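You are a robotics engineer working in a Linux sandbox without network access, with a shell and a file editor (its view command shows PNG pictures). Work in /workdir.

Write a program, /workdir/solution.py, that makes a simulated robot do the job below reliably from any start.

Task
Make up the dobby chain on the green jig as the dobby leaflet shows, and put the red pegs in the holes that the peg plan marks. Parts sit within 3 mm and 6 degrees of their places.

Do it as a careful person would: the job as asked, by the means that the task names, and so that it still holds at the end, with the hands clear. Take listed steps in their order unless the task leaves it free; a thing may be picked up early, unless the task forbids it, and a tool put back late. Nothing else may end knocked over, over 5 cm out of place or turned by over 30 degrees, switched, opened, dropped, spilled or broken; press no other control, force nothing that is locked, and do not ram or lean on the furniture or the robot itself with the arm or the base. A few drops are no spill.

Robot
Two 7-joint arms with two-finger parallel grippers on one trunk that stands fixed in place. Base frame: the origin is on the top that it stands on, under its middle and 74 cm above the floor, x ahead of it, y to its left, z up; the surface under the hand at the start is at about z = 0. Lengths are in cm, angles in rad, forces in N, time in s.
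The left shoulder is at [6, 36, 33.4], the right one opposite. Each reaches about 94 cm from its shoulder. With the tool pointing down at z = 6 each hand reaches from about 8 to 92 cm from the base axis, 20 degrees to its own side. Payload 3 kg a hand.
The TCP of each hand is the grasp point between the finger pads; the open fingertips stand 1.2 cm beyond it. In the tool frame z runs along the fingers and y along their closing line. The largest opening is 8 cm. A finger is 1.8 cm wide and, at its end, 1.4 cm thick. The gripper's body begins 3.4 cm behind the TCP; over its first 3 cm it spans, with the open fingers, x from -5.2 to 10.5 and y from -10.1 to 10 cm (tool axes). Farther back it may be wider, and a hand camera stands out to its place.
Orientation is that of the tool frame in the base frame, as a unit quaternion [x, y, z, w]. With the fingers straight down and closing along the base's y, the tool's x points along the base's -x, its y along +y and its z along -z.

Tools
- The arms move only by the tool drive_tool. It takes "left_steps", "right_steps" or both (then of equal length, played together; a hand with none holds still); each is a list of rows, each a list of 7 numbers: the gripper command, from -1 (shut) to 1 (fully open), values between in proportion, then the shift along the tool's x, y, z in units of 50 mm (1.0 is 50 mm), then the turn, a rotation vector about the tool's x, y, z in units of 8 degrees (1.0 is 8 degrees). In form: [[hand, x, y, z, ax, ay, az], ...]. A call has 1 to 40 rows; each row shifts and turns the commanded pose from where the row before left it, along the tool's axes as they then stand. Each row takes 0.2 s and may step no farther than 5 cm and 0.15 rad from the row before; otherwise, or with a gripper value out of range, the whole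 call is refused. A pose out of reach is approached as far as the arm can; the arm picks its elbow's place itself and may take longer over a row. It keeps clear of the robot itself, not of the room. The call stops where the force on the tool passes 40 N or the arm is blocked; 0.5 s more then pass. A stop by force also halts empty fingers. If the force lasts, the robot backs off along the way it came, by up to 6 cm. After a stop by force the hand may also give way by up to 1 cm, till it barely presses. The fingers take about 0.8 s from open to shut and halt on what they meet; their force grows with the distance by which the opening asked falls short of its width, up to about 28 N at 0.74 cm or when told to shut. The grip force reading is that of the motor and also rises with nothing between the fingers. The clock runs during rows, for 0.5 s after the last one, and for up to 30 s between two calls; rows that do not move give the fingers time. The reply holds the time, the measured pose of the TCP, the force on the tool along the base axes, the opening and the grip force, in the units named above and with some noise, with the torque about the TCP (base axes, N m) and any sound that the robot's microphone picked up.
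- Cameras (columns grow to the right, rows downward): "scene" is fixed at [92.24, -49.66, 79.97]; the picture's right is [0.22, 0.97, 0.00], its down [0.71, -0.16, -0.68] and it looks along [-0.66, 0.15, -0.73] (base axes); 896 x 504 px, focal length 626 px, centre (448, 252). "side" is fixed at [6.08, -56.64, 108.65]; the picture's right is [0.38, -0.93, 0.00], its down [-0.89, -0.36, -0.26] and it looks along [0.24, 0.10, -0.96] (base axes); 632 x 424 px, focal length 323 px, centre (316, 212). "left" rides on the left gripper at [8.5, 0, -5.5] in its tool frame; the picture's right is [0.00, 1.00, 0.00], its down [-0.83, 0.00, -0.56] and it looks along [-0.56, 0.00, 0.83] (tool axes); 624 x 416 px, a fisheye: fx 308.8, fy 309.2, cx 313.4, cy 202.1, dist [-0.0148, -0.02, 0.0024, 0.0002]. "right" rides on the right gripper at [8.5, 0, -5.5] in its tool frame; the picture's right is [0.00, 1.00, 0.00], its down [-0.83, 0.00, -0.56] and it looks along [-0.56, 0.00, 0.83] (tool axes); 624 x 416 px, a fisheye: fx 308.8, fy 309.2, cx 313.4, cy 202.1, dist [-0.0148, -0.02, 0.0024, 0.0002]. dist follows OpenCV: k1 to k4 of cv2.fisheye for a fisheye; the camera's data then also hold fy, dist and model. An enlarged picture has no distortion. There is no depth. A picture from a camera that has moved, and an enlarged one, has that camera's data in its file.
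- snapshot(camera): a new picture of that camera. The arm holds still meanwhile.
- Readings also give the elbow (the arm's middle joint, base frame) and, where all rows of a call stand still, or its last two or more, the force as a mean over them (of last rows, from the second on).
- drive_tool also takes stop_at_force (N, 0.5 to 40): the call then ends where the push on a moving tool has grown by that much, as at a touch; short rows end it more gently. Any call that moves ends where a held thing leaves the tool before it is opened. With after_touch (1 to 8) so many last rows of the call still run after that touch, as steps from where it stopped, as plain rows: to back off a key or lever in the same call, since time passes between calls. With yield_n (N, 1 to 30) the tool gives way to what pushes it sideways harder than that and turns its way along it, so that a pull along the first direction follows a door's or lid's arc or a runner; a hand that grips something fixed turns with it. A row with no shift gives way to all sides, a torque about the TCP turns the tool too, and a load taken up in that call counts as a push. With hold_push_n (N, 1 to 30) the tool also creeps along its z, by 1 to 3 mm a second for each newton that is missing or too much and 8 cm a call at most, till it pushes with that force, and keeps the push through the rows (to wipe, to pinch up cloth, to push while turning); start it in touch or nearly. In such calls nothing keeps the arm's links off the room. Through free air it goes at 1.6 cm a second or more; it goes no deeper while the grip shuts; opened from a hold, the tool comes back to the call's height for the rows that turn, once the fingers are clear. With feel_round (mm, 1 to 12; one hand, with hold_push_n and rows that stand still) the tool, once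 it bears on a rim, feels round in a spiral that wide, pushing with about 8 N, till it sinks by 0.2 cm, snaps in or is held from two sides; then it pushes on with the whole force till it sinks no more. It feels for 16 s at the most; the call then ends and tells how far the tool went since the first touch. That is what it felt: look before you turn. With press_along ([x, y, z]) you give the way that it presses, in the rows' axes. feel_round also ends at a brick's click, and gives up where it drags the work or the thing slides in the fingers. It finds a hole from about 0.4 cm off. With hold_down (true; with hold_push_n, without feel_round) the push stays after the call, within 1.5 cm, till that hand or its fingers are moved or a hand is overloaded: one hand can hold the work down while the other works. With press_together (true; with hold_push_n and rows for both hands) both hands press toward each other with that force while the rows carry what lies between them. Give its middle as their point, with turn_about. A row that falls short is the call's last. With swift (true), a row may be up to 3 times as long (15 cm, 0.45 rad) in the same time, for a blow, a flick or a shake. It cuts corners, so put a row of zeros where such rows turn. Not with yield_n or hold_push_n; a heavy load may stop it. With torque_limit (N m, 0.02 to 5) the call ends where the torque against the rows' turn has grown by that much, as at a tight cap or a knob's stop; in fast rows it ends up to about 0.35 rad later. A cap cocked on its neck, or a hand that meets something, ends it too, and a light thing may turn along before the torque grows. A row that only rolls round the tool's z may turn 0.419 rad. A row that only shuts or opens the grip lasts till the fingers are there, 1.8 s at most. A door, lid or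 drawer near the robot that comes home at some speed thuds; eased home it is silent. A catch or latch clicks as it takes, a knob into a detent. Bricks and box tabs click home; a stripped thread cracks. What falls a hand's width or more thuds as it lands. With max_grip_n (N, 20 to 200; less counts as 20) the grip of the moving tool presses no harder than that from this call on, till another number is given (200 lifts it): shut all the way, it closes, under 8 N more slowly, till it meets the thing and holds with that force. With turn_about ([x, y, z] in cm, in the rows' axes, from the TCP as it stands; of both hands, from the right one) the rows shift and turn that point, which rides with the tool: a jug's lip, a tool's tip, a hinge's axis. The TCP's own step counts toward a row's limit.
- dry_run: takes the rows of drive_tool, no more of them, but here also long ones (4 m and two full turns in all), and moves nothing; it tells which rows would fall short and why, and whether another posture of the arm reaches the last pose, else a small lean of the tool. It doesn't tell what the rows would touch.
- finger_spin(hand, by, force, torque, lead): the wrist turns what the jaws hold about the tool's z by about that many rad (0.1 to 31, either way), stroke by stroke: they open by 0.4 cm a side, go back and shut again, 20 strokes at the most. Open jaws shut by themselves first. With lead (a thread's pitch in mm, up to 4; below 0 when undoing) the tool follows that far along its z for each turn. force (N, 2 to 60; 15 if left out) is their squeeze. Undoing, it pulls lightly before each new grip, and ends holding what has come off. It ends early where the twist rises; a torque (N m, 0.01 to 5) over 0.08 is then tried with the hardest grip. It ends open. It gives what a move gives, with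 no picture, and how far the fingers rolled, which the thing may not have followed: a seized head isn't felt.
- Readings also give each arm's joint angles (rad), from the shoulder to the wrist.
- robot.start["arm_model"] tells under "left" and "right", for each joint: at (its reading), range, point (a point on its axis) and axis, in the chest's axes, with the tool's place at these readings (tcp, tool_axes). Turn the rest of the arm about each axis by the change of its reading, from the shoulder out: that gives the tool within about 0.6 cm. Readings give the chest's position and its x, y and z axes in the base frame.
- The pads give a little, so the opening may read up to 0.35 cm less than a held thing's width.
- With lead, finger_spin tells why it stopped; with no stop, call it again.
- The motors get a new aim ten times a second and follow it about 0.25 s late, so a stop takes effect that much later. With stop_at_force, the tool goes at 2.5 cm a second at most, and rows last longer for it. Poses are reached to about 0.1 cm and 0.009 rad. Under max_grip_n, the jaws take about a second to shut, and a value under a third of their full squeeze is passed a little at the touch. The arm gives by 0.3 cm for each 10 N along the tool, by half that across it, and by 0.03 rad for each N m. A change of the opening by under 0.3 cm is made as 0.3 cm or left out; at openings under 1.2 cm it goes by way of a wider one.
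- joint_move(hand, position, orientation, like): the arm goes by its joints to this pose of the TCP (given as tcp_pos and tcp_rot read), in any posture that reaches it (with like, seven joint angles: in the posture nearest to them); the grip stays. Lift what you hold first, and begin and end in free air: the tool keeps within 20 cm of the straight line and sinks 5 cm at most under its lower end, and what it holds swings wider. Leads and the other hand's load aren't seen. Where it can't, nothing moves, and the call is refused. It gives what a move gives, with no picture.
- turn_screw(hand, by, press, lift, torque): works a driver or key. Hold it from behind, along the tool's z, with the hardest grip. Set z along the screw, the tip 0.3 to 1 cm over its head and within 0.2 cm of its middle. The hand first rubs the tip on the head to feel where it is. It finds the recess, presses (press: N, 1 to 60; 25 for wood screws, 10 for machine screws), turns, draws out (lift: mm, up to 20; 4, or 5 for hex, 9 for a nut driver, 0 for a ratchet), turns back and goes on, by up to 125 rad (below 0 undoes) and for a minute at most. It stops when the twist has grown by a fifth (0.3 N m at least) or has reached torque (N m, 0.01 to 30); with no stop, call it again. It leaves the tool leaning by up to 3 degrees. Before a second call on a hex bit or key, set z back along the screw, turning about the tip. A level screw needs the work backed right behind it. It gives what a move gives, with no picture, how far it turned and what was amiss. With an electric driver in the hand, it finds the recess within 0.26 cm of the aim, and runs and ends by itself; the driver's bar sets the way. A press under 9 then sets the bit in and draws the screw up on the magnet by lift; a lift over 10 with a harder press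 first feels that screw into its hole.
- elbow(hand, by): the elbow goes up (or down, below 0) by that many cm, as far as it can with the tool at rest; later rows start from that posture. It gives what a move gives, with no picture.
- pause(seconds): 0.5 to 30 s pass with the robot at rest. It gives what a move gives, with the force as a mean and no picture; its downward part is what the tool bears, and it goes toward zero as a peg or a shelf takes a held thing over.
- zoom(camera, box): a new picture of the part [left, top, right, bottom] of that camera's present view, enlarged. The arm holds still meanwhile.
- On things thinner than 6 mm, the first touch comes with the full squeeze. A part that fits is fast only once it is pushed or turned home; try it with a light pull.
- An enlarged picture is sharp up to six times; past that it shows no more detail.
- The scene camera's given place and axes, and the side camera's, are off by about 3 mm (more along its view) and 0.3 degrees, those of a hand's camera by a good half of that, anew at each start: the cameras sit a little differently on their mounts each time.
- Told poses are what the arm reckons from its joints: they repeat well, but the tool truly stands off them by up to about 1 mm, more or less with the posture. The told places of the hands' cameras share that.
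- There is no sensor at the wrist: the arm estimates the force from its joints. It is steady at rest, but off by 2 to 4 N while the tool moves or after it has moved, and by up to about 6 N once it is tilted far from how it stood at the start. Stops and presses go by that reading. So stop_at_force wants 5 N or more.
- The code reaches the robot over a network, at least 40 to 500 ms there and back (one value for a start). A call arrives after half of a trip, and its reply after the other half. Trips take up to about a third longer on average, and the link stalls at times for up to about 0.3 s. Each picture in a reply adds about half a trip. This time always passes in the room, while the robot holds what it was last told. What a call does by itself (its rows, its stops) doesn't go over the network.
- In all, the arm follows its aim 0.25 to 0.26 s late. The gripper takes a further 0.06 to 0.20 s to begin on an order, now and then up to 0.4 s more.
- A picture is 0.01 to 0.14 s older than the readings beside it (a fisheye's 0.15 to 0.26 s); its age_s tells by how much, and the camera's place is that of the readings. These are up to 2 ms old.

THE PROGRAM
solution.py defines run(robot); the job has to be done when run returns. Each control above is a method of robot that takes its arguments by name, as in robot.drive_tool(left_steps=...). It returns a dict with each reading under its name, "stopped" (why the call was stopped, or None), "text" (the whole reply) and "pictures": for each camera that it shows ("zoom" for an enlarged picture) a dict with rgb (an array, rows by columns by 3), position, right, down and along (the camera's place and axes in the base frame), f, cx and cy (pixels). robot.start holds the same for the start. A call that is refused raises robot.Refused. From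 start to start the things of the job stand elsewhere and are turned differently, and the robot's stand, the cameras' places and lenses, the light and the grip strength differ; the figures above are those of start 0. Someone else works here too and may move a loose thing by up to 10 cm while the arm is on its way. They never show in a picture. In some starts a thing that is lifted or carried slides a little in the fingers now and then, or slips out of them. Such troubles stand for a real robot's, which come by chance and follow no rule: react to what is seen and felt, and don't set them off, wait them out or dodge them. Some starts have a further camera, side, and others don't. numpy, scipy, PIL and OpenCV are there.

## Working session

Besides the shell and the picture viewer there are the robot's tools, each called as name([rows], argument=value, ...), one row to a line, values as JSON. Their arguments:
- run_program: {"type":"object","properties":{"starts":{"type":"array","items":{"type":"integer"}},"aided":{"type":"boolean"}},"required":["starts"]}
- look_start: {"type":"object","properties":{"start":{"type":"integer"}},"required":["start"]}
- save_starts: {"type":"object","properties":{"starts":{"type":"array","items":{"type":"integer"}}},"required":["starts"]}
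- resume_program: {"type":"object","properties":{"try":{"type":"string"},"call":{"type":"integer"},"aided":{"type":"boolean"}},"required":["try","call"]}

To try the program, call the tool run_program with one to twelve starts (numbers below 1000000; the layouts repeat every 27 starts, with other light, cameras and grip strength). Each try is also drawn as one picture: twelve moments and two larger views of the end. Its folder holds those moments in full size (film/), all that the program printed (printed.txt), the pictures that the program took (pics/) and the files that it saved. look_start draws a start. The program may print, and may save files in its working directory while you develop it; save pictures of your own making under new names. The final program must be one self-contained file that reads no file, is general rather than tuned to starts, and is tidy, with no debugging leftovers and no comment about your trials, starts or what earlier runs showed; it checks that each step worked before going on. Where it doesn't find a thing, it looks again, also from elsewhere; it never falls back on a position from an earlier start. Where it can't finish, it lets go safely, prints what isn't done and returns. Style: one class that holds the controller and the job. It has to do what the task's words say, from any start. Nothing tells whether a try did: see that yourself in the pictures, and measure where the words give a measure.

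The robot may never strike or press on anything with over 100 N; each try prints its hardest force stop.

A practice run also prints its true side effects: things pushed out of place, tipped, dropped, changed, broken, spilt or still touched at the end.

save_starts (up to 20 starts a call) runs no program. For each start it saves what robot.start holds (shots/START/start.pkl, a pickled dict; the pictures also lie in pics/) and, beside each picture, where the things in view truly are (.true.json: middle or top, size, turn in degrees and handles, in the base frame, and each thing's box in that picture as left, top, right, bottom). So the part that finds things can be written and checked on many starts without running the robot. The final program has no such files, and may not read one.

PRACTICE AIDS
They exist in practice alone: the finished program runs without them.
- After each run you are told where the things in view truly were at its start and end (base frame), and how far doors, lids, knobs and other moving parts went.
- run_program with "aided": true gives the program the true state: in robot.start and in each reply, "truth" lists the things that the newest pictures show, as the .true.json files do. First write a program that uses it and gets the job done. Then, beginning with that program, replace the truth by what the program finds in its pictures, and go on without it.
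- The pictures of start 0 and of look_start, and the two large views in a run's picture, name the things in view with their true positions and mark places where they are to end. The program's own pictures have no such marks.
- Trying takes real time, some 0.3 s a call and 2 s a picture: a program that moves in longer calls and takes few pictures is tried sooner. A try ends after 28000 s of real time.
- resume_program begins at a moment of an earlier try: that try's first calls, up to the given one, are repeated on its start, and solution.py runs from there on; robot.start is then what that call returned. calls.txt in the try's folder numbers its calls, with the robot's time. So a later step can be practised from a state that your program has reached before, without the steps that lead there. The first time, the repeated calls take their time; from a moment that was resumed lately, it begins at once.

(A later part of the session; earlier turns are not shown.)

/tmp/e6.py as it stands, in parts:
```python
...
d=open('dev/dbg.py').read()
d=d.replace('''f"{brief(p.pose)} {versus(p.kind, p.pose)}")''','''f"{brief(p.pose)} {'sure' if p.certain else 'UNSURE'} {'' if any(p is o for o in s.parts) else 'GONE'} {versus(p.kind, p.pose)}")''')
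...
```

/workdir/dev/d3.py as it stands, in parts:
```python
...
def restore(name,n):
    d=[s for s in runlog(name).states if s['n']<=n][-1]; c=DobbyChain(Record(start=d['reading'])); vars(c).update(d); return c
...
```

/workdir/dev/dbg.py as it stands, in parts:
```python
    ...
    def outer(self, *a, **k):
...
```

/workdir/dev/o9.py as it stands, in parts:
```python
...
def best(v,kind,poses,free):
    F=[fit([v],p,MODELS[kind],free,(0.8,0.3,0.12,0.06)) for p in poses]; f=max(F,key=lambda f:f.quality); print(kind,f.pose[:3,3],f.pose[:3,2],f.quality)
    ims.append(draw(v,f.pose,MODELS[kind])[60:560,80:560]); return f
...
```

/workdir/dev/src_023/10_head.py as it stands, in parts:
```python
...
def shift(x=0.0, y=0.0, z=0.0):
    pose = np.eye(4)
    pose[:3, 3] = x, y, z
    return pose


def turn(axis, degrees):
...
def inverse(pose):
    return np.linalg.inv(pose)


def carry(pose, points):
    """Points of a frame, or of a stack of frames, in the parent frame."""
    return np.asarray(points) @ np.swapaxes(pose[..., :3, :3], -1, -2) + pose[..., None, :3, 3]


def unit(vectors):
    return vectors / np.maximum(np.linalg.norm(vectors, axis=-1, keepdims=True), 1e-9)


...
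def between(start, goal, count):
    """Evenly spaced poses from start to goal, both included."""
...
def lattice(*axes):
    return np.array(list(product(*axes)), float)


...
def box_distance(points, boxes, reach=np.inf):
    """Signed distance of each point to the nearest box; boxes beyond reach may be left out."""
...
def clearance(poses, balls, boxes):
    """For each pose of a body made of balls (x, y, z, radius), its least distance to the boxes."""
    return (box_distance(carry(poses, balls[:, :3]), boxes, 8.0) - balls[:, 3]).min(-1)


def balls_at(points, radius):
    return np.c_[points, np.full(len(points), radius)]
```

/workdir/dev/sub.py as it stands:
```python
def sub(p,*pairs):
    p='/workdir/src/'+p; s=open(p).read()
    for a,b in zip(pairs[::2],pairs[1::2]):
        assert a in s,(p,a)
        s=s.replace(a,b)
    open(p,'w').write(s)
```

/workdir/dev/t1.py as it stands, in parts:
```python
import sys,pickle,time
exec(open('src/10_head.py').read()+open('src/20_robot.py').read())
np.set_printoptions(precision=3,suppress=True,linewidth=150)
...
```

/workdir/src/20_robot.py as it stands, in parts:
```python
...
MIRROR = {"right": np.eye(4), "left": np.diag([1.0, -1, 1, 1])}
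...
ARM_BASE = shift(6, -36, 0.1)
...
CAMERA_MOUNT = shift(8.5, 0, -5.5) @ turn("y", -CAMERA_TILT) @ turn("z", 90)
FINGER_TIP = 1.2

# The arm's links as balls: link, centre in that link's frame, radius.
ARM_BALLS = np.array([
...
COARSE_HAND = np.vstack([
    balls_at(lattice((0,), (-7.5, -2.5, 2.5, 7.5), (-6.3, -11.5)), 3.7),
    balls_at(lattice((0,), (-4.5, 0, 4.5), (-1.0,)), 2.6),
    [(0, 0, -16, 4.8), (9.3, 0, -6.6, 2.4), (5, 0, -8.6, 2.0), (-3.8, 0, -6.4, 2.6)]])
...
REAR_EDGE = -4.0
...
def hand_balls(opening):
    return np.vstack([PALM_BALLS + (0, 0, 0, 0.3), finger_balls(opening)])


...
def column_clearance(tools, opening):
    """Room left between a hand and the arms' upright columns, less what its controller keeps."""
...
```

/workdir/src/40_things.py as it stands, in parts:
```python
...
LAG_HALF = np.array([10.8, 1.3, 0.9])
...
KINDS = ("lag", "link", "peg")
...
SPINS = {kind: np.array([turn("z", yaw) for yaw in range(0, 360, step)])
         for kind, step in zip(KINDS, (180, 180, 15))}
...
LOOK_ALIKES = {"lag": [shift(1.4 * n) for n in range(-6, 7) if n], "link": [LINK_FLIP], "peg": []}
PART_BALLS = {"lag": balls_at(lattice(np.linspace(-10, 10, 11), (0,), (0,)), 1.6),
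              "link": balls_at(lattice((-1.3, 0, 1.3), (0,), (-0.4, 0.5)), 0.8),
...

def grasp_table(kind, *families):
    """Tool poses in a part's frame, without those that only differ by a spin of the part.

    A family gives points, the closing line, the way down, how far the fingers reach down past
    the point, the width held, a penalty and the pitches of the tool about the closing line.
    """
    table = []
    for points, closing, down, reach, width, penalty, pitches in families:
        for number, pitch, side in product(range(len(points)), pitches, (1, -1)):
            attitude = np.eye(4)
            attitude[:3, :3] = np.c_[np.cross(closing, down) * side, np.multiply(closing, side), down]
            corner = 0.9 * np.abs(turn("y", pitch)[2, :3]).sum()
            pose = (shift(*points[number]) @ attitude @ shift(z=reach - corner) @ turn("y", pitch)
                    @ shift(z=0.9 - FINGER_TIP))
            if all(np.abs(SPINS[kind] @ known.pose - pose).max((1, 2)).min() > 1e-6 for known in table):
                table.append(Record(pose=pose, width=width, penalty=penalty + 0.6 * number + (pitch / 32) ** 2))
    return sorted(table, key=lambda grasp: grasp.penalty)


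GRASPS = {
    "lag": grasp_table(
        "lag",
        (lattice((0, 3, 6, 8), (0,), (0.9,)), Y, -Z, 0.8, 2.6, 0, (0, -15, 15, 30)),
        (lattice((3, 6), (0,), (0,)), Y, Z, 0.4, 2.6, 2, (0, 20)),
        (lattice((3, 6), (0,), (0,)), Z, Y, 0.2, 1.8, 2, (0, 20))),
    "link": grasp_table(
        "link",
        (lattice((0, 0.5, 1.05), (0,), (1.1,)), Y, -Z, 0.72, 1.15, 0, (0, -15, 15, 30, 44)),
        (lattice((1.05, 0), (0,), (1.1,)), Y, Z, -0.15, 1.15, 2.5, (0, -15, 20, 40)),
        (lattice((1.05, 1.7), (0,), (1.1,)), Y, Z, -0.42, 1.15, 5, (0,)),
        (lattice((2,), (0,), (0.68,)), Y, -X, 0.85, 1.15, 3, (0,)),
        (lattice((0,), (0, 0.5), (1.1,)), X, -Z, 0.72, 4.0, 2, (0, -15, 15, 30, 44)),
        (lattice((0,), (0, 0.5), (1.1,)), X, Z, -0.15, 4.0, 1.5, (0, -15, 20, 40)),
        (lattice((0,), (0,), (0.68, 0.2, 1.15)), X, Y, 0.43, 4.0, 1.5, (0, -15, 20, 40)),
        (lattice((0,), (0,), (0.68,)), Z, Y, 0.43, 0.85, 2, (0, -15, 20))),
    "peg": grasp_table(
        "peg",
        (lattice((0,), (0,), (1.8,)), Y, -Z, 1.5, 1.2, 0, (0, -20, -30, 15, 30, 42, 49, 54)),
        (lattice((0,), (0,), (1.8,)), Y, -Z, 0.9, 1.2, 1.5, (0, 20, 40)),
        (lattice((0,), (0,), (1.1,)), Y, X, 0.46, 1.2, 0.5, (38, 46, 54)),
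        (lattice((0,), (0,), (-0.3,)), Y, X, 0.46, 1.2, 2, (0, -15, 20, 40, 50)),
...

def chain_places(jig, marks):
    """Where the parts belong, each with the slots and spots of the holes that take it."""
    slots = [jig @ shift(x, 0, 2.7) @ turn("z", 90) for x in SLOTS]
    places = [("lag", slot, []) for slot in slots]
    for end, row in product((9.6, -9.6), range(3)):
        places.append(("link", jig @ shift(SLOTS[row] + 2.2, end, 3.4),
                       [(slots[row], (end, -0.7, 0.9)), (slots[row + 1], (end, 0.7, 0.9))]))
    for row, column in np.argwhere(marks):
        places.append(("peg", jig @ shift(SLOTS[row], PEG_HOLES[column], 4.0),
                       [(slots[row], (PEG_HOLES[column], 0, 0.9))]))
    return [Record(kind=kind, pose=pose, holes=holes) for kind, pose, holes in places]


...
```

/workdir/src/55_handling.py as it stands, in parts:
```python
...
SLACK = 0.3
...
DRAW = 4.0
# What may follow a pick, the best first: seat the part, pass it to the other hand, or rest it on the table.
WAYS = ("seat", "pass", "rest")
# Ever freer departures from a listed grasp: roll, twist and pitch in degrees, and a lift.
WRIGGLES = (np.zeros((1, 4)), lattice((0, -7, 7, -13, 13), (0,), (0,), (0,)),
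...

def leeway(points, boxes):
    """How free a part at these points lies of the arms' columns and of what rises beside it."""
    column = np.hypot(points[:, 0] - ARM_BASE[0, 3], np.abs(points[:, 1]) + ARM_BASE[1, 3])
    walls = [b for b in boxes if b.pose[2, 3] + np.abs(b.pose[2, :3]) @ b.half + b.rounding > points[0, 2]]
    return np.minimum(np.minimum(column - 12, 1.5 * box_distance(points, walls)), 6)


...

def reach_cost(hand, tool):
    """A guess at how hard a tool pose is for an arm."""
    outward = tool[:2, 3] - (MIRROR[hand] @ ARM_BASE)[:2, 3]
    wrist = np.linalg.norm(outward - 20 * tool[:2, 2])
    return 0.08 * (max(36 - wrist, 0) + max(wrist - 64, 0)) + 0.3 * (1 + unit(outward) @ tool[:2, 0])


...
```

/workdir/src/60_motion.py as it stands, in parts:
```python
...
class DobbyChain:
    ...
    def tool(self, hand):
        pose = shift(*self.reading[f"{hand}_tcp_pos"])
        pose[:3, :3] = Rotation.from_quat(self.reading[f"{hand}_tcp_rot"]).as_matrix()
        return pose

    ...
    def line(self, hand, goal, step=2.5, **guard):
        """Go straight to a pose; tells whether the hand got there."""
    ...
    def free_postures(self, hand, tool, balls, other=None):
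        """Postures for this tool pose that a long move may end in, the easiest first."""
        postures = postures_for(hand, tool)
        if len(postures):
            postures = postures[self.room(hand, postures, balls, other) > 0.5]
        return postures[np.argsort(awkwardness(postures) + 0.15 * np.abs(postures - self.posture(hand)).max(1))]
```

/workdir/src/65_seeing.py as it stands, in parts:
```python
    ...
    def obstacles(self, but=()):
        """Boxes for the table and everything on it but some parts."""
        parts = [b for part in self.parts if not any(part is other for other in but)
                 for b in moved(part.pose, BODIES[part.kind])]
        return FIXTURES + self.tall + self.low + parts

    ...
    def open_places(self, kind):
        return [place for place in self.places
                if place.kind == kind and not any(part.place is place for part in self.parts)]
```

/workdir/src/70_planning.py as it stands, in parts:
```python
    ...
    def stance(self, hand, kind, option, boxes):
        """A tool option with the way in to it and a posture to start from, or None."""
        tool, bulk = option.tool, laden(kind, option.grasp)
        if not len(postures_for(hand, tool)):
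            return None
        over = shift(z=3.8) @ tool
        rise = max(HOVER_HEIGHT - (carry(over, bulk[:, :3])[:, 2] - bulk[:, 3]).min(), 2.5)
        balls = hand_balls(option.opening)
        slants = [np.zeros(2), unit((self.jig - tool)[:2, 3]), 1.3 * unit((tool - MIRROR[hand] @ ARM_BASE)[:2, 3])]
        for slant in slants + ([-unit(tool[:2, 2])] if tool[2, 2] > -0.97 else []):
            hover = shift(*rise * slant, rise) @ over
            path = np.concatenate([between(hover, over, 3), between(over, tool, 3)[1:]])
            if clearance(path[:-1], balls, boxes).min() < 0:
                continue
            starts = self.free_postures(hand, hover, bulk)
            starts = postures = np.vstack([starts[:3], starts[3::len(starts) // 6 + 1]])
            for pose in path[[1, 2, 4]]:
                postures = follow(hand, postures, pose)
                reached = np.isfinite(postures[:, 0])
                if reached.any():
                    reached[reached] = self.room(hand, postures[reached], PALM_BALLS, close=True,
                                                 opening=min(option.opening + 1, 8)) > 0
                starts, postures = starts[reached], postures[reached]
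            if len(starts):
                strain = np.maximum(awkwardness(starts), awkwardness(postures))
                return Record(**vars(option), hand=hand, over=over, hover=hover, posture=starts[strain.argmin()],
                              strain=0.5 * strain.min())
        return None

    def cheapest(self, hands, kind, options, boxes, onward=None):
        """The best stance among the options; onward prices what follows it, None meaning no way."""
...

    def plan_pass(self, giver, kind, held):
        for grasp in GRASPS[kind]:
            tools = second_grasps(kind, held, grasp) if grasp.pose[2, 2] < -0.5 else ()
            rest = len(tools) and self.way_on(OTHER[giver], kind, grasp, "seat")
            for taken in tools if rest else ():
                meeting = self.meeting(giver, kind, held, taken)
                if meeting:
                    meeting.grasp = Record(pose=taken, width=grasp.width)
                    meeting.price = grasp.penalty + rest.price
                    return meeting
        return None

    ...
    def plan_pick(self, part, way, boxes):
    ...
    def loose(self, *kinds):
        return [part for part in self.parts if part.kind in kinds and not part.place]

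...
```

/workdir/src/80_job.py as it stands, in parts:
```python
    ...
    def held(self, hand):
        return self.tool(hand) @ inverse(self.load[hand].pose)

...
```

```bash
cd /workdir && cp -r src dev/src_028 && python3 - <<'E'
exec(open('dev/sub.py').read())
s=open('src/40_things.py').read()
a=s.index('def grasp_table('); b=s.index('def chain_places(')
new='''def grasp_table(kind, *families):
    """Tool poses in a part's frame, without those that only differ by a spin of the part.

    A family gives the faces that the pads hold, points, the closing line, the way down, how far the
    fingers reach down past the point, a penalty and the pitches of the tool about the closing line.
    """
    table = []
    for faces, points, closing, down, reach, penalty, pitches in families:
        for number, pitch, side in product(range(len(points)), pitches, (1, -1)):
            attitude = np.eye(4)
            attitude[:3, :3] = np.c_[np.cross(closing, down) * side, np.multiply(closing, side), down]
            corner = 0.9 * np.abs(turn("y", pitch)[2, :3]).sum()
            pose = (shift(*points[number]) @ attitude @ shift(z=reach - corner) @ turn("y", pitch)
                    @ shift(z=0.9 - FINGER_TIP))
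            if all(np.abs(SPINS[kind] @ known.pose - pose).max((1, 2)).min() > 1e-6 for known in table):
                table.append(Record(pose=pose, faces=faces, width=round(np.ptp(faces @ closing), 2),
                                    penalty=penalty + 0.6 * number + (pitch / 32) ** 2))
    return sorted(table, key=lambda grasp: grasp.penalty)


# Points on the pairs of faces by which parts can be held.
LAG_FLANKS = lattice(np.linspace(-10.8, 10.8, 37), (-1.3, 1.3), (-0.9, -0.3, 0.3, 0.9))
LAG_FLATS = lattice(np.linspace(-10.8, 10.8, 37), (-1.3, -0.45, 0.45, 1.3), (-0.9, 0.9))
LINK_FLANKS = lattice(np.linspace(-1.6, 1.6, 9), (-0.575, 0.575), (0.2, 0.65, 1.1))
LINK_ENDS = lattice((-2, 2), (-0.1, 0.1), (0.2, 0.65, 1.1))
LINK_FLATS = lattice(np.linspace(-1.2, 1.2, 7), (-0.5, 0, 0.5), (0.25, 1.1))
PEG_HEAD = lattice((0,), (-0.6, 0.6), np.linspace(-0.4, 1.7, 8))
PEG_SHANK = lattice((0,), (-0.35, 0.35), np.linspace(-1.6, -0.8, 5))
PEG_ENDS = lattice((0,), (0,), (-1.8, 1.8))
GRASPS = {
    "lag": grasp_table(
        "lag",
        (LAG_FLANKS, lattice((0, 3, 6, 8), (0,), (0.9,)), Y, -Z, 0.8, 0, (0, -15, 15, 30)),
        (LAG_FLANKS, lattice((3, 6), (0,), (0,)), Y, Z, 0.4, 2, (0, 20)),
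        (LAG_FLATS, lattice((3, 6), (0,), (0,)), Z, Y, 0.2, 2, (0, 20))),
    "link": grasp_table(
        "link",
        (LINK_FLANKS, lattice((0, 0.5, 1.05), (0,), (1.1,)), Y, -Z, 0.72, 0, (0, -15, 15, 30, 44)),
        (LINK_FLANKS, lattice((1.05, 0), (0,), (1.1,)), Y, Z, -0.15, 2.5, (0, -15, 20, 40)),
        (LINK_FLANKS, lattice((1.05, 1.7), (0,), (1.1,)), Y, Z, -0.42, 5, (0,)),
        (LINK_FLANKS, lattice((2,), (0,), (0.68,)), Y, -X, 0.85, 3, (0,)),
        (LINK_ENDS, lattice((0,), (0, 0.5), (1.1,)), X, -Z, 0.72, 2, (0, -15, 15, 30, 44)),
        (LINK_ENDS, lattice((0,), (0, 0.5), (1.1,)), X, Z, -0.15, 1.5, (0, -15, 20, 40)),
        (LINK_ENDS, lattice((0,), (0,), (0.68, 0.2, 1.15)), X, Y, 0.43, 1.5, (0, -15, 20, 40)),
        (LINK_FLATS, lattice((0,), (0,), (0.68,)), Z, Y, 0.43, 2, (0, -15, 20))),
    "peg": grasp_table(
        "peg",
        (PEG_HEAD, lattice((0,), (0,), (1.8,)), Y, -Z, 1.5, 0, (0, -20, -30, 15, 30, 42, 49, 54)),
        (PEG_HEAD, lattice((0,), (0,), (1.8,)), Y, -Z, 0.9, 1.5, (0, 20, 40)),
        (PEG_HEAD, lattice((0,), (0,), (1.1,)), Y, X, 0.46, 0.5, (38, 46, 54)),
        (PEG_HEAD, lattice((0,), (0,), (-0.3,)), Y, X, 0.46, 2, (0, -15, 20, 40, 50)),
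        (PEG_SHANK, lattice((0,), (0,), (-1.6,)), Y, X, 0.46, 6, (0, -15, -20, 40)),
        (PEG_ENDS, lattice((0,), (0,), (0,)), Z, X, 0.46, 3.5, (0, 20, 40, 50)))}


'''
open('src/40_things.py','w').write(s[:a]+new+s[b:])
E
cat > dev/q4.py <<'E'
exec(open('/workdir/dev/d3.py').read())
for kind in KINDS:
    out={}
    for g in GRASPS[kind]:
        p=carry(inverse(g.pose),g.faces); d=np.minimum(0.9-abs(p[:,0]),1.2-p[:,2])
        pu=min(d[p[:,1]>0].max(),d[p[:,1]<0].max())
        out.setdefault((g.width,round(pu,2)),0); out[g.width,round(pu,2)]+=1
    print(kind,len(GRASPS[kind]),sorted(out.items()))
E
python3 dev/q4.py; cat dev/p6.py | head -30; grep -n "skew\|wriggle\|WRIGGLE" src/*.py | grep -v 55_hand
```

```text
lag 44 [((np.float64(1.8), np.float64(0.78)), 4), ((np.float64(1.8), np.float64(0.9)), 4), ((np.float64(2.6), np.float64(0.43)), 1), ((np.float64(2.6), np.float64(0.51)), 1), ((np.float64(2.6), np.float64(0.53)), 5), ((np.float64(2.6), np.float64(0.56)), 2), ((np.float64(2.6), np.float64(0.61)), 10), ((np.float64(2.6), np.float64(0.63)), 2), ((np.float64(2.6), np.float64(0.7)), 2), ((np.float64(2.6), np.float64(0.8)), 5), ((np.float64(2.6), np.float64(0.85)), 4), ((np.float64(2.6), np.float64(0.9)), 4)]
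link 100 [((np.float64(0.85), np.float64(0.69)), 2), ((np.float64(0.85), np.float64(0.73)), 2), ((np.float64(0.85), np.float64(0.9)), 2), ((np.float64(1.15), np.float64(0.4)), 1), ((np.float64(1.15), np.float64(0.41)), 3), ((np.float64(1.15), np.float64(0.43)), 2), ((np.float64(1.15), np.float64(0.44)), 1), ((np.float64(1.15), np.float64(0.45)), 3), ((np.float64(1.15), np.float64(0.46)), 1), ((np.float64(1.15), np.float64(0.48)), 4), ((np.float64(1.15), np.float64(0.5)), 2), ((np.float64(1.15), np.float64(0.51)), 3), ((np.float64(1.15), np.float64(0.52)), 2), ((np.float64(1.15), np.float64(0.53)), 3), ((np.float64(1.15), np.float64(0.56)), 5), ((np.float64(1.15), np.float64(0.57)), 4), ((np.float64(1.15), np.float64(0.6)), 1), ((np.float64(1.15), np.float64(0.72)), 5), ((np.float64(1.15), np.float64(0.75)), 3), ((np.float64(4.0), np.float64(0.22)), 1), ((np.float64(4.0), np.float64(0.23)), 1), ((np.float64(4.0), np.float64(0.25)), 1), ((np.float64(4.0), np.float64(0.26)), 2), ((np.float64(4.0), np.float64(0.3)), 4), ((np.float64(4.0), np.float64(0.31)), 2), ((np.float64(4.0), np.float64(0.32)), 2), ((np.float64(4.0), np.float64(0.33)), 4), ((np.float64(4.0), np.float64(0.35)), 5), ((np.float64(4.0), np.float64(0.36)), 1), ((np.float64(4.0), np.float64(0.37)), 1), ((np.float64(4.0), np.float64(0.38)), 1), ((np.float64(4.0), np.float64(0.39)), 1), ((np.float64(4.0), np.float64(0.41)), 2), ((np.float64(4.0), np.float64(0.42)), 1), ((np.float64(4.0), np.float64(0.43)), 2), ((np.float64(4.0), np.float64(0.44)), 1), ((np.float64(4.0), np.float64(0.46)), 1), ((np.float64(4.0), np.float64(0.49)), 1), ((np.float64(4.0), np.float64(0.5)), 4), ((np.float64(4.0), np.float64(0.51)), 1), ((np.float64(4.0), np.float64(0.53)), 6), ((np.float64(4.0), np.float64(0.55)), 1), ((np.float64(4.0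), np.float64(0.56)), 2), ((np.float64(4.0), np.float64(0.59)), 1), ((np.float64(4.0), np.float64(0.72)), 1), ((np.float64(4.0), np.float64(0.75)), 1)]
peg 43 [((np.float64(0.7), np.float64(0.25)), 1), ((np.float64(0.7), np.float64(0.28)), 3), ((np.float64(0.7), np.float64(0.32)), 1), ((np.float64(0.7), np.float64(0.35)), 1), ((np.float64(0.7), np.float64(0.46)), 2), ((np.float64(1.2), np.float64(0.23)), 2), ((np.float64(1.2), np.float64(0.26)), 2), ((np.float64(1.2), np.float64(0.27)), 2), ((np.float64(1.2), np.float64(0.28)), 1), ((np.float64(1.2), np.float64(0.3)), 2), ((np.float64(1.2), np.float64(0.31)), 1), ((np.float64(1.2), np.float64(0.32)), 3), ((np.float64(1.2), np.float64(0.33)), 1), ((np.float64(1.2), np.float64(0.46)), 2), ((np.float64(1.2), np.float64(0.54)), 1), ((np.float64(1.2), np.float64(0.57)), 1), ((np.float64(1.2), np.float64(0.78)), 1), ((np.float64(1.2), np.float64(0.8)), 2), ((np.float64(1.2), np.float64(0.81)), 3), ((np.float64(1.2), np.float64(0.85)), 1), ((np.float64(1.2), np.float64(0.9)), 2), ((np.float64(3.6), np.float64(0.25)), 2), ((np.float64(3.6), np.float64(0.28)), 4), ((np.float64(3.6), np.float64(0.46)), 2)]
exec(open('/workdir/dev/p2.py').read().split("if __name__")[0])
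s,x,y=int(sys.argv[1]),float(sys.argv[2]),float(sys.argv[3])
c=state(s); part=min(c.parts,key=lambda p:np.hypot(*p.pose[:2,3]-(x,y))); kind=part.kind
boxes=c.obstacles(but=[p for p in c.parts if KINDS.index(p.kind)<=KINDS.index(kind)])
for g in GRASPS[kind]:
    T=(part.pose@SPINS[kind]@g.pose); T=T[T[:,2,2]<-.5]
    if not len(T): continue
    B=hand_balls(g.width+SLACK)
    cc=column_clearance(T,g.width+1.3); cl=clearance(T,B,boxes); n=np.argmax(np.minimum(cc,cl))
    if min(cc[n],cl[n])<-1.6: continue
    k=np.argmin([clearance(T[n],B,[b]) for b in boxes]); j=np.argmin(box_distance(carry(T[n],B[:,:3]),[boxes[k]])-B[:,3])
    print(desc(kind,g),f"{g.penalty:.1f} column {cc[n]:.2f} boxes {cl[n]:.2f}",T[n,:3,3],T[n,:3,2],boxes[k].pose[:3,3],B[j])
src/40_things.py:168:    askew = np.linalg.norm(spin[:2] if place.kind == "peg" else spin)
src/40_things.py:170:            and askew < (0.04 if place.kind == "lag" else 0.2))
src/65_seeing.py:177:        askew = [match(views, kind, found.pose, (0.5, 0.5, 0.5, 15, 15, 12), (1.0, 0.6, 0.4), boxes) for found in level]
src/65_seeing.py:178:        for found in askew:
src/65_seeing.py:181:        best = distinct(kind, level + askew, 1, 0.3)
src/70_planning.py:124:        for wriggles, enough in zip(WRIGGLES[:3 if way == "rest" else 2], (0, 0.4, 0.1)):
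src/70_planning.py:126:                options = [option for grasp, wriggle in product(grasps, wriggles)
src/70_planning.py:127:                           for option in tool_options(part.kind, grasp, part.pose[None], boxes, 0.0, wriggle)]
src/80_job.py:56:        self.grip(hand, kind, tool @ stance.skew @ inverse(tool) @ found.pose, stance.grasp.width)
```

```bash
cd /workdir && python3 - <<'E'
exec(open('dev/sub.py').read())
sub('40_things.py','''            corner = 0.9 * np.abs(turn("y", pitch)[2, :3]).sum()
            pose = (shift(*points[number]) @ attitude @ shift(z=reach - corner) @ turn("y", pitch)
                    @ shift(z=0.9 - FINGER_TIP))
            if all(np.abs(SPINS[kind] @ known.pose - pose).max((1, 2)).min() > 1e-6 for known in table):
                table.append(Record(pose=pose, faces=faces, width=round(np.ptp(faces @ closing), 2),
                                    penalty=penalty + 0.6 * number + (pitch / 32) ** 2))
''','''            corner = 0.9 * np.abs(turn("y", pitch)[2, :3]).sum()
            pads = shift(*points[number]) @ attitude @ shift(z=reach - corner)
            pose = pads @ turn("y", pitch) @ PADS_TO_TOOL
            if all(np.abs(SPINS[kind] @ known.pose - pose).max((1, 2)).min() > 1e-6 for known in table):
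                table.append(Record(pose=pose, pads=pads, pitch=pitch, faces=faces, width=np.ptp(faces @ closing),
                                    penalty=penalty + 0.6 * number + (pitch / 32) ** 2))
''','''PART_BALLS = {"lag"''','''# Ways in which a part that is propped on something may lean.
LEANS = {"lag": [],
         "link": [shift(z=0.65) @ turn("x", roll) @ shift(z=-0.65) for roll in (-50, 50)]
                 + [turn("y", -25), turn("y", 25)],
         "peg": [shift(z=0.7) @ turn(axis, lean) @ shift(z=-0.7) for axis in "xy" for lean in (-35, 35)]}
PART_BALLS = {"lag"''')
sub('20_robot.py','''FINGER_TIP = 1.2
''','''FINGER_TIP = 1.2
PADS_TO_TOOL = shift(z=0.9 - FINGER_TIP)
''')
s=open('src/55_handling.py').read()
a=s.index('# Ever freer departures'); b=s.index('def leeway(')
new='''# Ever freer departures from a listed grasp: a shift to the side, a lift, and roll, twist and pitch in degrees.
WRIGGLES = [np.vstack([np.zeros(5), np.random.default_rng(0).uniform(np.multiply(most, (-1, 0, -1, -1, -1)), most,
                                                                     (count, 5))])
            for count, most in ((0, np.zeros(5)), (50, (0.3, 0.4, 13, 6, 3)), (300, (0.6, 0.4, 15, 22, 7)))]


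def laden(kind, grasp):
    """The hand with a part in it, as balls in the tool frame."""
    balls = PART_BALLS[kind]
    return np.vstack([COARSE_HAND, np.c_[carry(inverse(grasp.pose), balls[:, :3]), balls[:, 3]]])


def tool_options(grasp, tools, opening, boxes, rise):
    """Those of the tool poses that leave the hand clear of the boxes when raised by rise.

    Each option has its number among the poses, the room at its sides and a cost.
    """
    numbers = np.flatnonzero((tools[:, 2, 2] < -0.5) & (column_clearance(tools, opening + 1) > 0))
    balls = hand_balls(opening)
    for some in (balls[::7], balls):
        if len(numbers):
            numbers = numbers[clearance(shift(z=rise) @ tools[numbers], some, boxes) > 0]
    gaps = np.minimum(clearance(shift(z=0.7) @ tools[numbers], balls, boxes), 1.0) if len(numbers) else ()
    return [Record(tool=tools[n], number=n, grasp=grasp, opening=opening, gap=gap, draw=np.zeros(3),
                   cost=8 * max(0.7 - gap, 0) ** 2 + 1.5 * (1 + tools[n, 2, 2])) for n, gap in zip(numbers, gaps)]


def placings(kind, grasp, poses, boxes):
    """Options for bringing a held part into one of these poses, each with the number of its pose."""
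    options = tool_options(grasp, (poses[:, None] @ SPINS[kind] @ grasp.pose).reshape(-1, 4, 4), grasp.width + SLACK,
                           boxes, 0.3)
    for option in options:
        option.number //= len(SPINS[kind])
    return options


def takings(kind, grasp, pose, boxes, wriggles):
    """Options for taking a part in a grasp or with one of the wriggles, the best few for each spin.

    skew tells how a part that the hand meets askew rights itself between the pads.
    """
    spun = pose @ SPINS[kind]
    spun = spun[(spun @ grasp.pose)[:, 2, 2] < -0.35]
    side, lift, roll, twist, pitch = wriggles.T
    twist = twist * (0 if kind == "lag" else 0.6 if grasp.width > 3 else 1)
    both = np.tile(np.eye(4), (2, len(side), 1, 1))
    both[..., :3, 3] = np.c_[side, 0 * side, -lift]
    for poses, share in zip(both, (1, grasp.width > 3)):
        angles = np.c_[share * roll, share * twist, pitch + grasp.pitch]
        poses[:, :3, :3] = Rotation.from_euler("XZY", angles, degrees=True).as_matrix()
    askew, flush = grasp.pads @ both @ PADS_TO_TOOL
    x, y, z = np.moveaxis(carry(inverse(askew), grasp.faces), -1, 0)
    inside = np.minimum(0.9 - np.abs(x), FINGER_TIP - z)
    purchase = np.minimum(np.where(y > 0, inside, -1).max(1), np.where(y < 0, inside, -1).max(1))
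    openings = SLACK + grasp.width + np.round(2 * np.abs(y * (np.abs(x) < 1.2)).max(1) - grasp.width, 1)
    costs = (0.2 * np.abs(roll) + 0.12 * np.abs(twist) + 2 * (np.abs(side) + lift)
             + 10 * np.maximum(min(purchase[0], 0.55) - purchase, 0))
    options = [[] for _ in spun]
    for opening in set(openings[purchase > 0.2]) if len(spun) else ():
        chosen = np.flatnonzero((openings == opening) & (purchase > 0.2))
        for option in tool_options(grasp, (spun[:, None] @ askew[chosen]).reshape(-1, 4, 4), opening, boxes, 0.0):
            spin, n = divmod(option.number, len(chosen))
            option.skew, option.cost = inverse(flush[chosen[n]]) @ askew[chosen[n]], option.cost + costs[chosen[n]]
            options[spin].append(option)
    return [option for some in options for option in sorted(some, key=lambda option: option.cost)[:3]]


'''
s=s[:a]+new+s[b:]
s=s.replace('''def reach_cost(''','''def rake_strokes(kind, pose, boxes, others):
    """Poses from which the end of a lag sweeps a part on the table to more leeway, with draws and costs.

    The lag keeps clear of the boxes, and the others are parts that it had better not sweep along.
    """
    spine, radius = carry(pose, PART_BALLS[kind][:, :3]), PART_BALLS[kind][0, 3]
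    edges = balls_at(lattice(np.linspace(-10.8, 10.8, 19), (-1.3, 0, 1.3), (-0.9, 0.9)), 0.0)
    steps, strokes = np.arange(13), []
    for heading in range(0, 360, 15):
        frame = shift(*pose[:2, 3]) @ turn("z", heading)
        room = leeway(carry(frame, np.outer(steps, X) + 0.4 * Z), boxes)
        gains = (room - room[0] - 0.15 * steps) * (np.minimum.accumulate(room) > room[0] - 0.3)
        for length in {gains.argmax(), gains[:7].argmax()}:
            draw = (length + 0.5) * frame[:3, 0]
            for slant, side, tilt, overlap in product((0, -20, 20), (90, -90), (0, 10, 25, 45), (3, 1.8, 0.9)):
                if gains[length] > 0.7:
                    face = frame @ turn("z", slant)
                    back = carry(inverse(face), spine)[:, 0].min() - radius - 0.5
                    lag = (face @ shift(back - 1.3, 0, 0.3) @ turn("z", side) @ shift(-overlap) @ turn("y", -tilt)
                           @ shift(10.8, 0, 0.9))
                    path = between(lag, shift(*draw) @ lag, 5)
                    rise = 0.3 + overlap * np.tan(np.radians(tilt))
                    if rise < 1.3 and clearance(path, edges, boxes).min() > 0.25:
                        cost = (abs(slant) / 20 + tilt / 20 + 0.8 * (3 - overlap) - 1.5 * gains[length]
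                                + 4 * (clearance(path, edges, others).min() < 0.3))
                        if clearance(lag, edges, others) > 0.3:
                            strokes.append(Record(pose=lag, draw=draw, cost=cost))
    return sorted(strokes, key=lambda stroke: stroke.cost)[:150]


def reach_cost(''')
open('src/55_handling.py','w').write(s)
E
grep -n "tool_options" src/*.py
```

```text
src/55_handling.py:21:def tool_options(grasp, tools, opening, boxes, rise):
src/55_handling.py:38:    options = tool_options(grasp, (poses[:, None] @ SPINS[kind] @ grasp.pose).reshape(-1, 4, 4), grasp.width + SLACK,
src/55_handling.py:69:        for option in tool_options(grasp, (spun[:, None] @ askew[chosen]).reshape(-1, 4, 4), opening, boxes, 0.0):
src/70_planning.py:66:        options = tool_options(kind, grasp, np.array([place.pose for place in places]), boxes, 0.3)
src/70_planning.py:86:        options = tool_options(kind, grasp, poses[nearest], boxes, 0.3)
src/70_planning.py:127:                           for option in tool_options(part.kind, grasp, part.pose[None], boxes, 0.0, wriggle)]
```

```bash
cd /workdir && python3 - <<'E'
exec(open('dev/sub.py').read())
s=open('src/55_handling.py').read()
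a=s.index('def rake_strokes('); b=s.index('def reach_cost(')
new='''def rake_strokes(kind, pose, boxes, others):
    """Poses from which the end of a lag sweeps a part on the table to more leeway, with draws and costs.

    The lag keeps clear of the boxes, and had better not sweep the others along.
    """
    spine, radius = carry(pose, PART_BALLS[kind][:, :3]), PART_BALLS[kind][0, 3]
    edges = balls_at(lattice(np.linspace(-10.8, 10.8, 19), (-1.3, 0, 1.3), (-0.9, 0.9)), 0.0)
    steps, strokes = np.arange(13), []
    for heading in range(0, 360, 15):
        frame = shift(*pose[:2, 3]) @ turn("z", heading)
        room = leeway(carry(frame, np.outer(steps, X) + 0.4 * Z), boxes)
        gains = (room - room[0] - 0.15 * steps) * (np.minimum.accumulate(room) > room[0] - 0.3)
        lengths = {length for length in (gains.argmax(), gains[:7].argmax()) if gains[length] > 0.7}
        for length, slant, side, (tilt, overlap) in product(lengths, (0, -20, 20), (90, -90), RAKE_ENDS):
            face, draw = frame @ turn("z", slant), (length + 0.5) * frame[:3, 0]
            back = carry(inverse(face), spine)[:, 0].min() - radius - 0.5
            lag = (face @ shift(back - LAG_HALF[1], 0, 0.3) @ turn("z", side) @ shift(-overlap) @ turn("y", -tilt)
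                   @ shift(*LAG_HALF * (1, 0, 1)))
            path = between(lag, shift(*draw) @ lag, 6)
            spare = clearance(path, edges, others)
            if spare[0] > 0.3 and clearance(path, edges, boxes).min() > 0.25:
                cost = abs(slant) / 20 + tilt / 20 - overlap - 1.5 * gains[length] + 4 * (spare.min() < 0.3)
                strokes.append(Record(pose=lag, draw=draw, cost=cost))
    return sorted(strokes, key=lambda stroke: stroke.cost)[:150]


'''
s=s[:a]+new+s[b:]
s=s.replace('''# What may follow a pick''','''# How a lag that serves as a rake is tilted, in degrees, and how far its end reaches past the part's middle.
RAKE_ENDS = ((0, 3), (0, 1.8), (0, 0.9), (6, 2.4), (6, 1.3), (12, 1.3), (12, 0.7), (22, 0.6))
# What may follow a pick''')
s=s.replace('''def leeway(points, boxes):
    """How free a part at these points lies of the arms' columns and of what rises beside it."""
    column = np.hypot(points[:, 0] - ARM_BASE[0, 3], np.abs(points[:, 1]) + ARM_BASE[1, 3])
''','''def from_column(points):
    """The level way to each point from the nearer of the arms' upright columns."""
    return points[..., :2] - ARM_BASE[:2, 3] * np.where(points[..., 1:2] > 0, (1, -1), 1)


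def leeway(points, boxes):
    """How free a part at these points lies of the arms' columns and of what rises beside it."""
    column = np.linalg.norm(from_column(points), axis=-1)
''')
s=s.replace("return np.minimum(np.minimum(column - 12, 1.5 * box_distance(points, walls)), 6)",
            "return np.min([column - 12, points[:, 0] - REAR_EDGE - 3, 1.5 * box_distance(points, walls)], 0).clip(max=6)")
open('src/55_handling.py','w').write(s)

sub('70_planning.py','''        balls = hand_balls(option.opening)
        slants = [np.zeros(2), unit((self.jig - tool)[:2, 3]), 1.3 * unit((tool - MIRROR[hand] @ ARM_BASE)[:2, 3])]
        for slant in slants + ([-unit(tool[:2, 2])] if tool[2, 2] > -0.97 else []):
            hover = shift(*rise * slant, rise) @ over
            path = np.concatenate([between(hover, over, 3), between(over, tool, 3)[1:]])
            if clearance(path[:-1], balls, boxes).min() < 0:
                continue
            starts = self.free_postures(hand, hover, bulk)
            starts = postures = np.vstack([starts[:3], starts[3::len(starts) // 6 + 1]])
            for pose in path[[1, 2, 4]]:
''','''        drawn = between(tool, shift(*option.draw) @ tool, 4 if option.draw.any() else 1)
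        balls = hand_balls(option.opening)
        slants = [np.zeros(2), unit((self.jig - tool)[:2, 3]), 1.3 * unit(from_column(tool[:3, 3]))]
        for slant in slants + ([-unit(tool[:2, 2])] if tool[2, 2] > -0.97 else []):
            hover = shift(*rise * slant, rise) @ over
            path = np.concatenate([between(hover, over, 3), between(over, tool, 3)[1:2], drawn[1:]])
            if clearance(path, balls, boxes).min() < 0:
                continue
            starts = self.free_postures(hand, hover, bulk)
            starts = postures = np.vstack([starts[:3], starts[3::len(starts) // 6 + 1]])
            for pose in (*path[1:3], *drawn):
''','''        options = tool_options(kind, grasp, np.array([place.pose for place in places]), boxes, 0.3)
''','''        options = placings(kind, grasp, np.array([place.pose for place in places]), boxes)
''','''        options = tool_options(kind, grasp, poses[nearest], boxes, 0.3)
''','''        options = placings(kind, grasp, poses[nearest], boxes)
''','''    def plan_pass(self''','''    def plan_rake(self, hand, grasp, strokes, boxes):
        options = placings("lag", grasp, np.array([stroke.pose for stroke in strokes]), boxes)
        for option in options:
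            option.draw, option.cost = strokes[option.number].draw, option.cost + strokes[option.number].cost
        return self.cheapest([hand], "lag", options, boxes)

    def plan_pass(self''','''        for wriggles, enough in zip(WRIGGLES[:3 if way == "rest" else 2], (0, 0.4, 0.1)):
            if best is None or best.gap < enough:
                options = [option for grasp, wriggle in product(grasps, wriggles)
                           for option in tool_options(part.kind, grasp, part.pose[None], boxes, 0.0, wriggle)]
''','''        for wriggles, enough in zip(WRIGGLES[:3 if way == "rest" else 2], (0, 0.4, 0.15)):
            if best is None or best.gap < enough:
                options = [option for grasp in grasps for option in takings(part.kind, grasp, part.pose, boxes, wriggles)]
''')
E
cat > dev/p7.py <<'E'
# p7.py RUN:n ... : pick plans for loose parts at a logged state
exec(open('/workdir/dev/d3.py').read())
import time
def show(st): return st and f"{st.hand} w{st.grasp.width:.2f} pitch{st.grasp.pitch} gap{st.gap:.2f} cost{st.cost:.1f} open{st.opening:.2f} price{st.price:.1f} tool{st.tool[:3,3].round(1)} z{st.tool[:3,2].round(2)}"
if __name__=='__main__':
  for a in sys.argv[1:]:
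    name,n=a.split(':'); c=restore(name,int(n))
    for p in c.loose(*KINDS):
        if leeway(p.pose[None,:3,3]*(1,1,0)+(0,0,.4),c.obstacles(but=c.parts)[1:])[0]>2: continue
        t=time.time()
        for way in WAYS:
            c.known={}
            st=c.plan_pick(p,way,c.obstacles(but=[p])) if c.open_places(p.kind) else None
            if st: break
        print(a,p.kind,p.pose[:3,3].round(1),round(p.pose[2,2]),way,show(st),f'{time.time()-t:.1f}s',flush=True)
E
python3 dev/p7.py 028_start30:874 028_start35:964 028_start35:1026 028_start39:428 028_start39:523 028_start39:615
```

```text
028_start30:874 peg [ 34.3 -15.6   0.6] 0 rest None 2.8s
028_start35:964 peg [ 15.  -28.5   1.8] 1 seat left w1.20 pitch54 gap1.00 cost2.4 open1.70 price10.4 tool[ 15.3 -28.1   3.6] z[-0.56 -0.59 -0.58] 0.6s
028_start35:1026 peg [ 16.  -30.8   0.6] 0 rest None 0.5s
028_start39:428 link [  5.  -23.    1.1] 1 rest None 1.4s
028_start39:428 link [ 10.5 -23.9   1.1] 1 rest left w1.15 pitch-15 gap0.56 cost9.1 open3.15 price15.6 tool[  9.5 -22.7   3.1] z[-0.02 -0.38 -0.93] 1.7s
028_start39:428 link [ 16.8 -29.2   1.1] 1 seat left w1.15 pitch44 gap1.00 cost3.9 open1.95 price10.3 tool[ 17.5 -29.2   3.1] z[-0.67 -0.04 -0.74] 0.6s
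028_start39:428 peg [ 36.9 -10.9   0.6] 0 rest None 3.0s
028_start39:523 link [  5.  -23.    1.1] 1 rest None 1.4s
028_start39:523 link [  9.  -26.6   1.1] -1 rest None 0.7s
028_start39:523 peg [ 36.9 -10.9   0.6] 0 rest None 2.9s
028_start39:615 link [  9.  -26.6   1.1] -1 rest None 0.7s
028_start39:615 peg [ 36.9 -10.9   0.6] 0 rest None 3.1s
```

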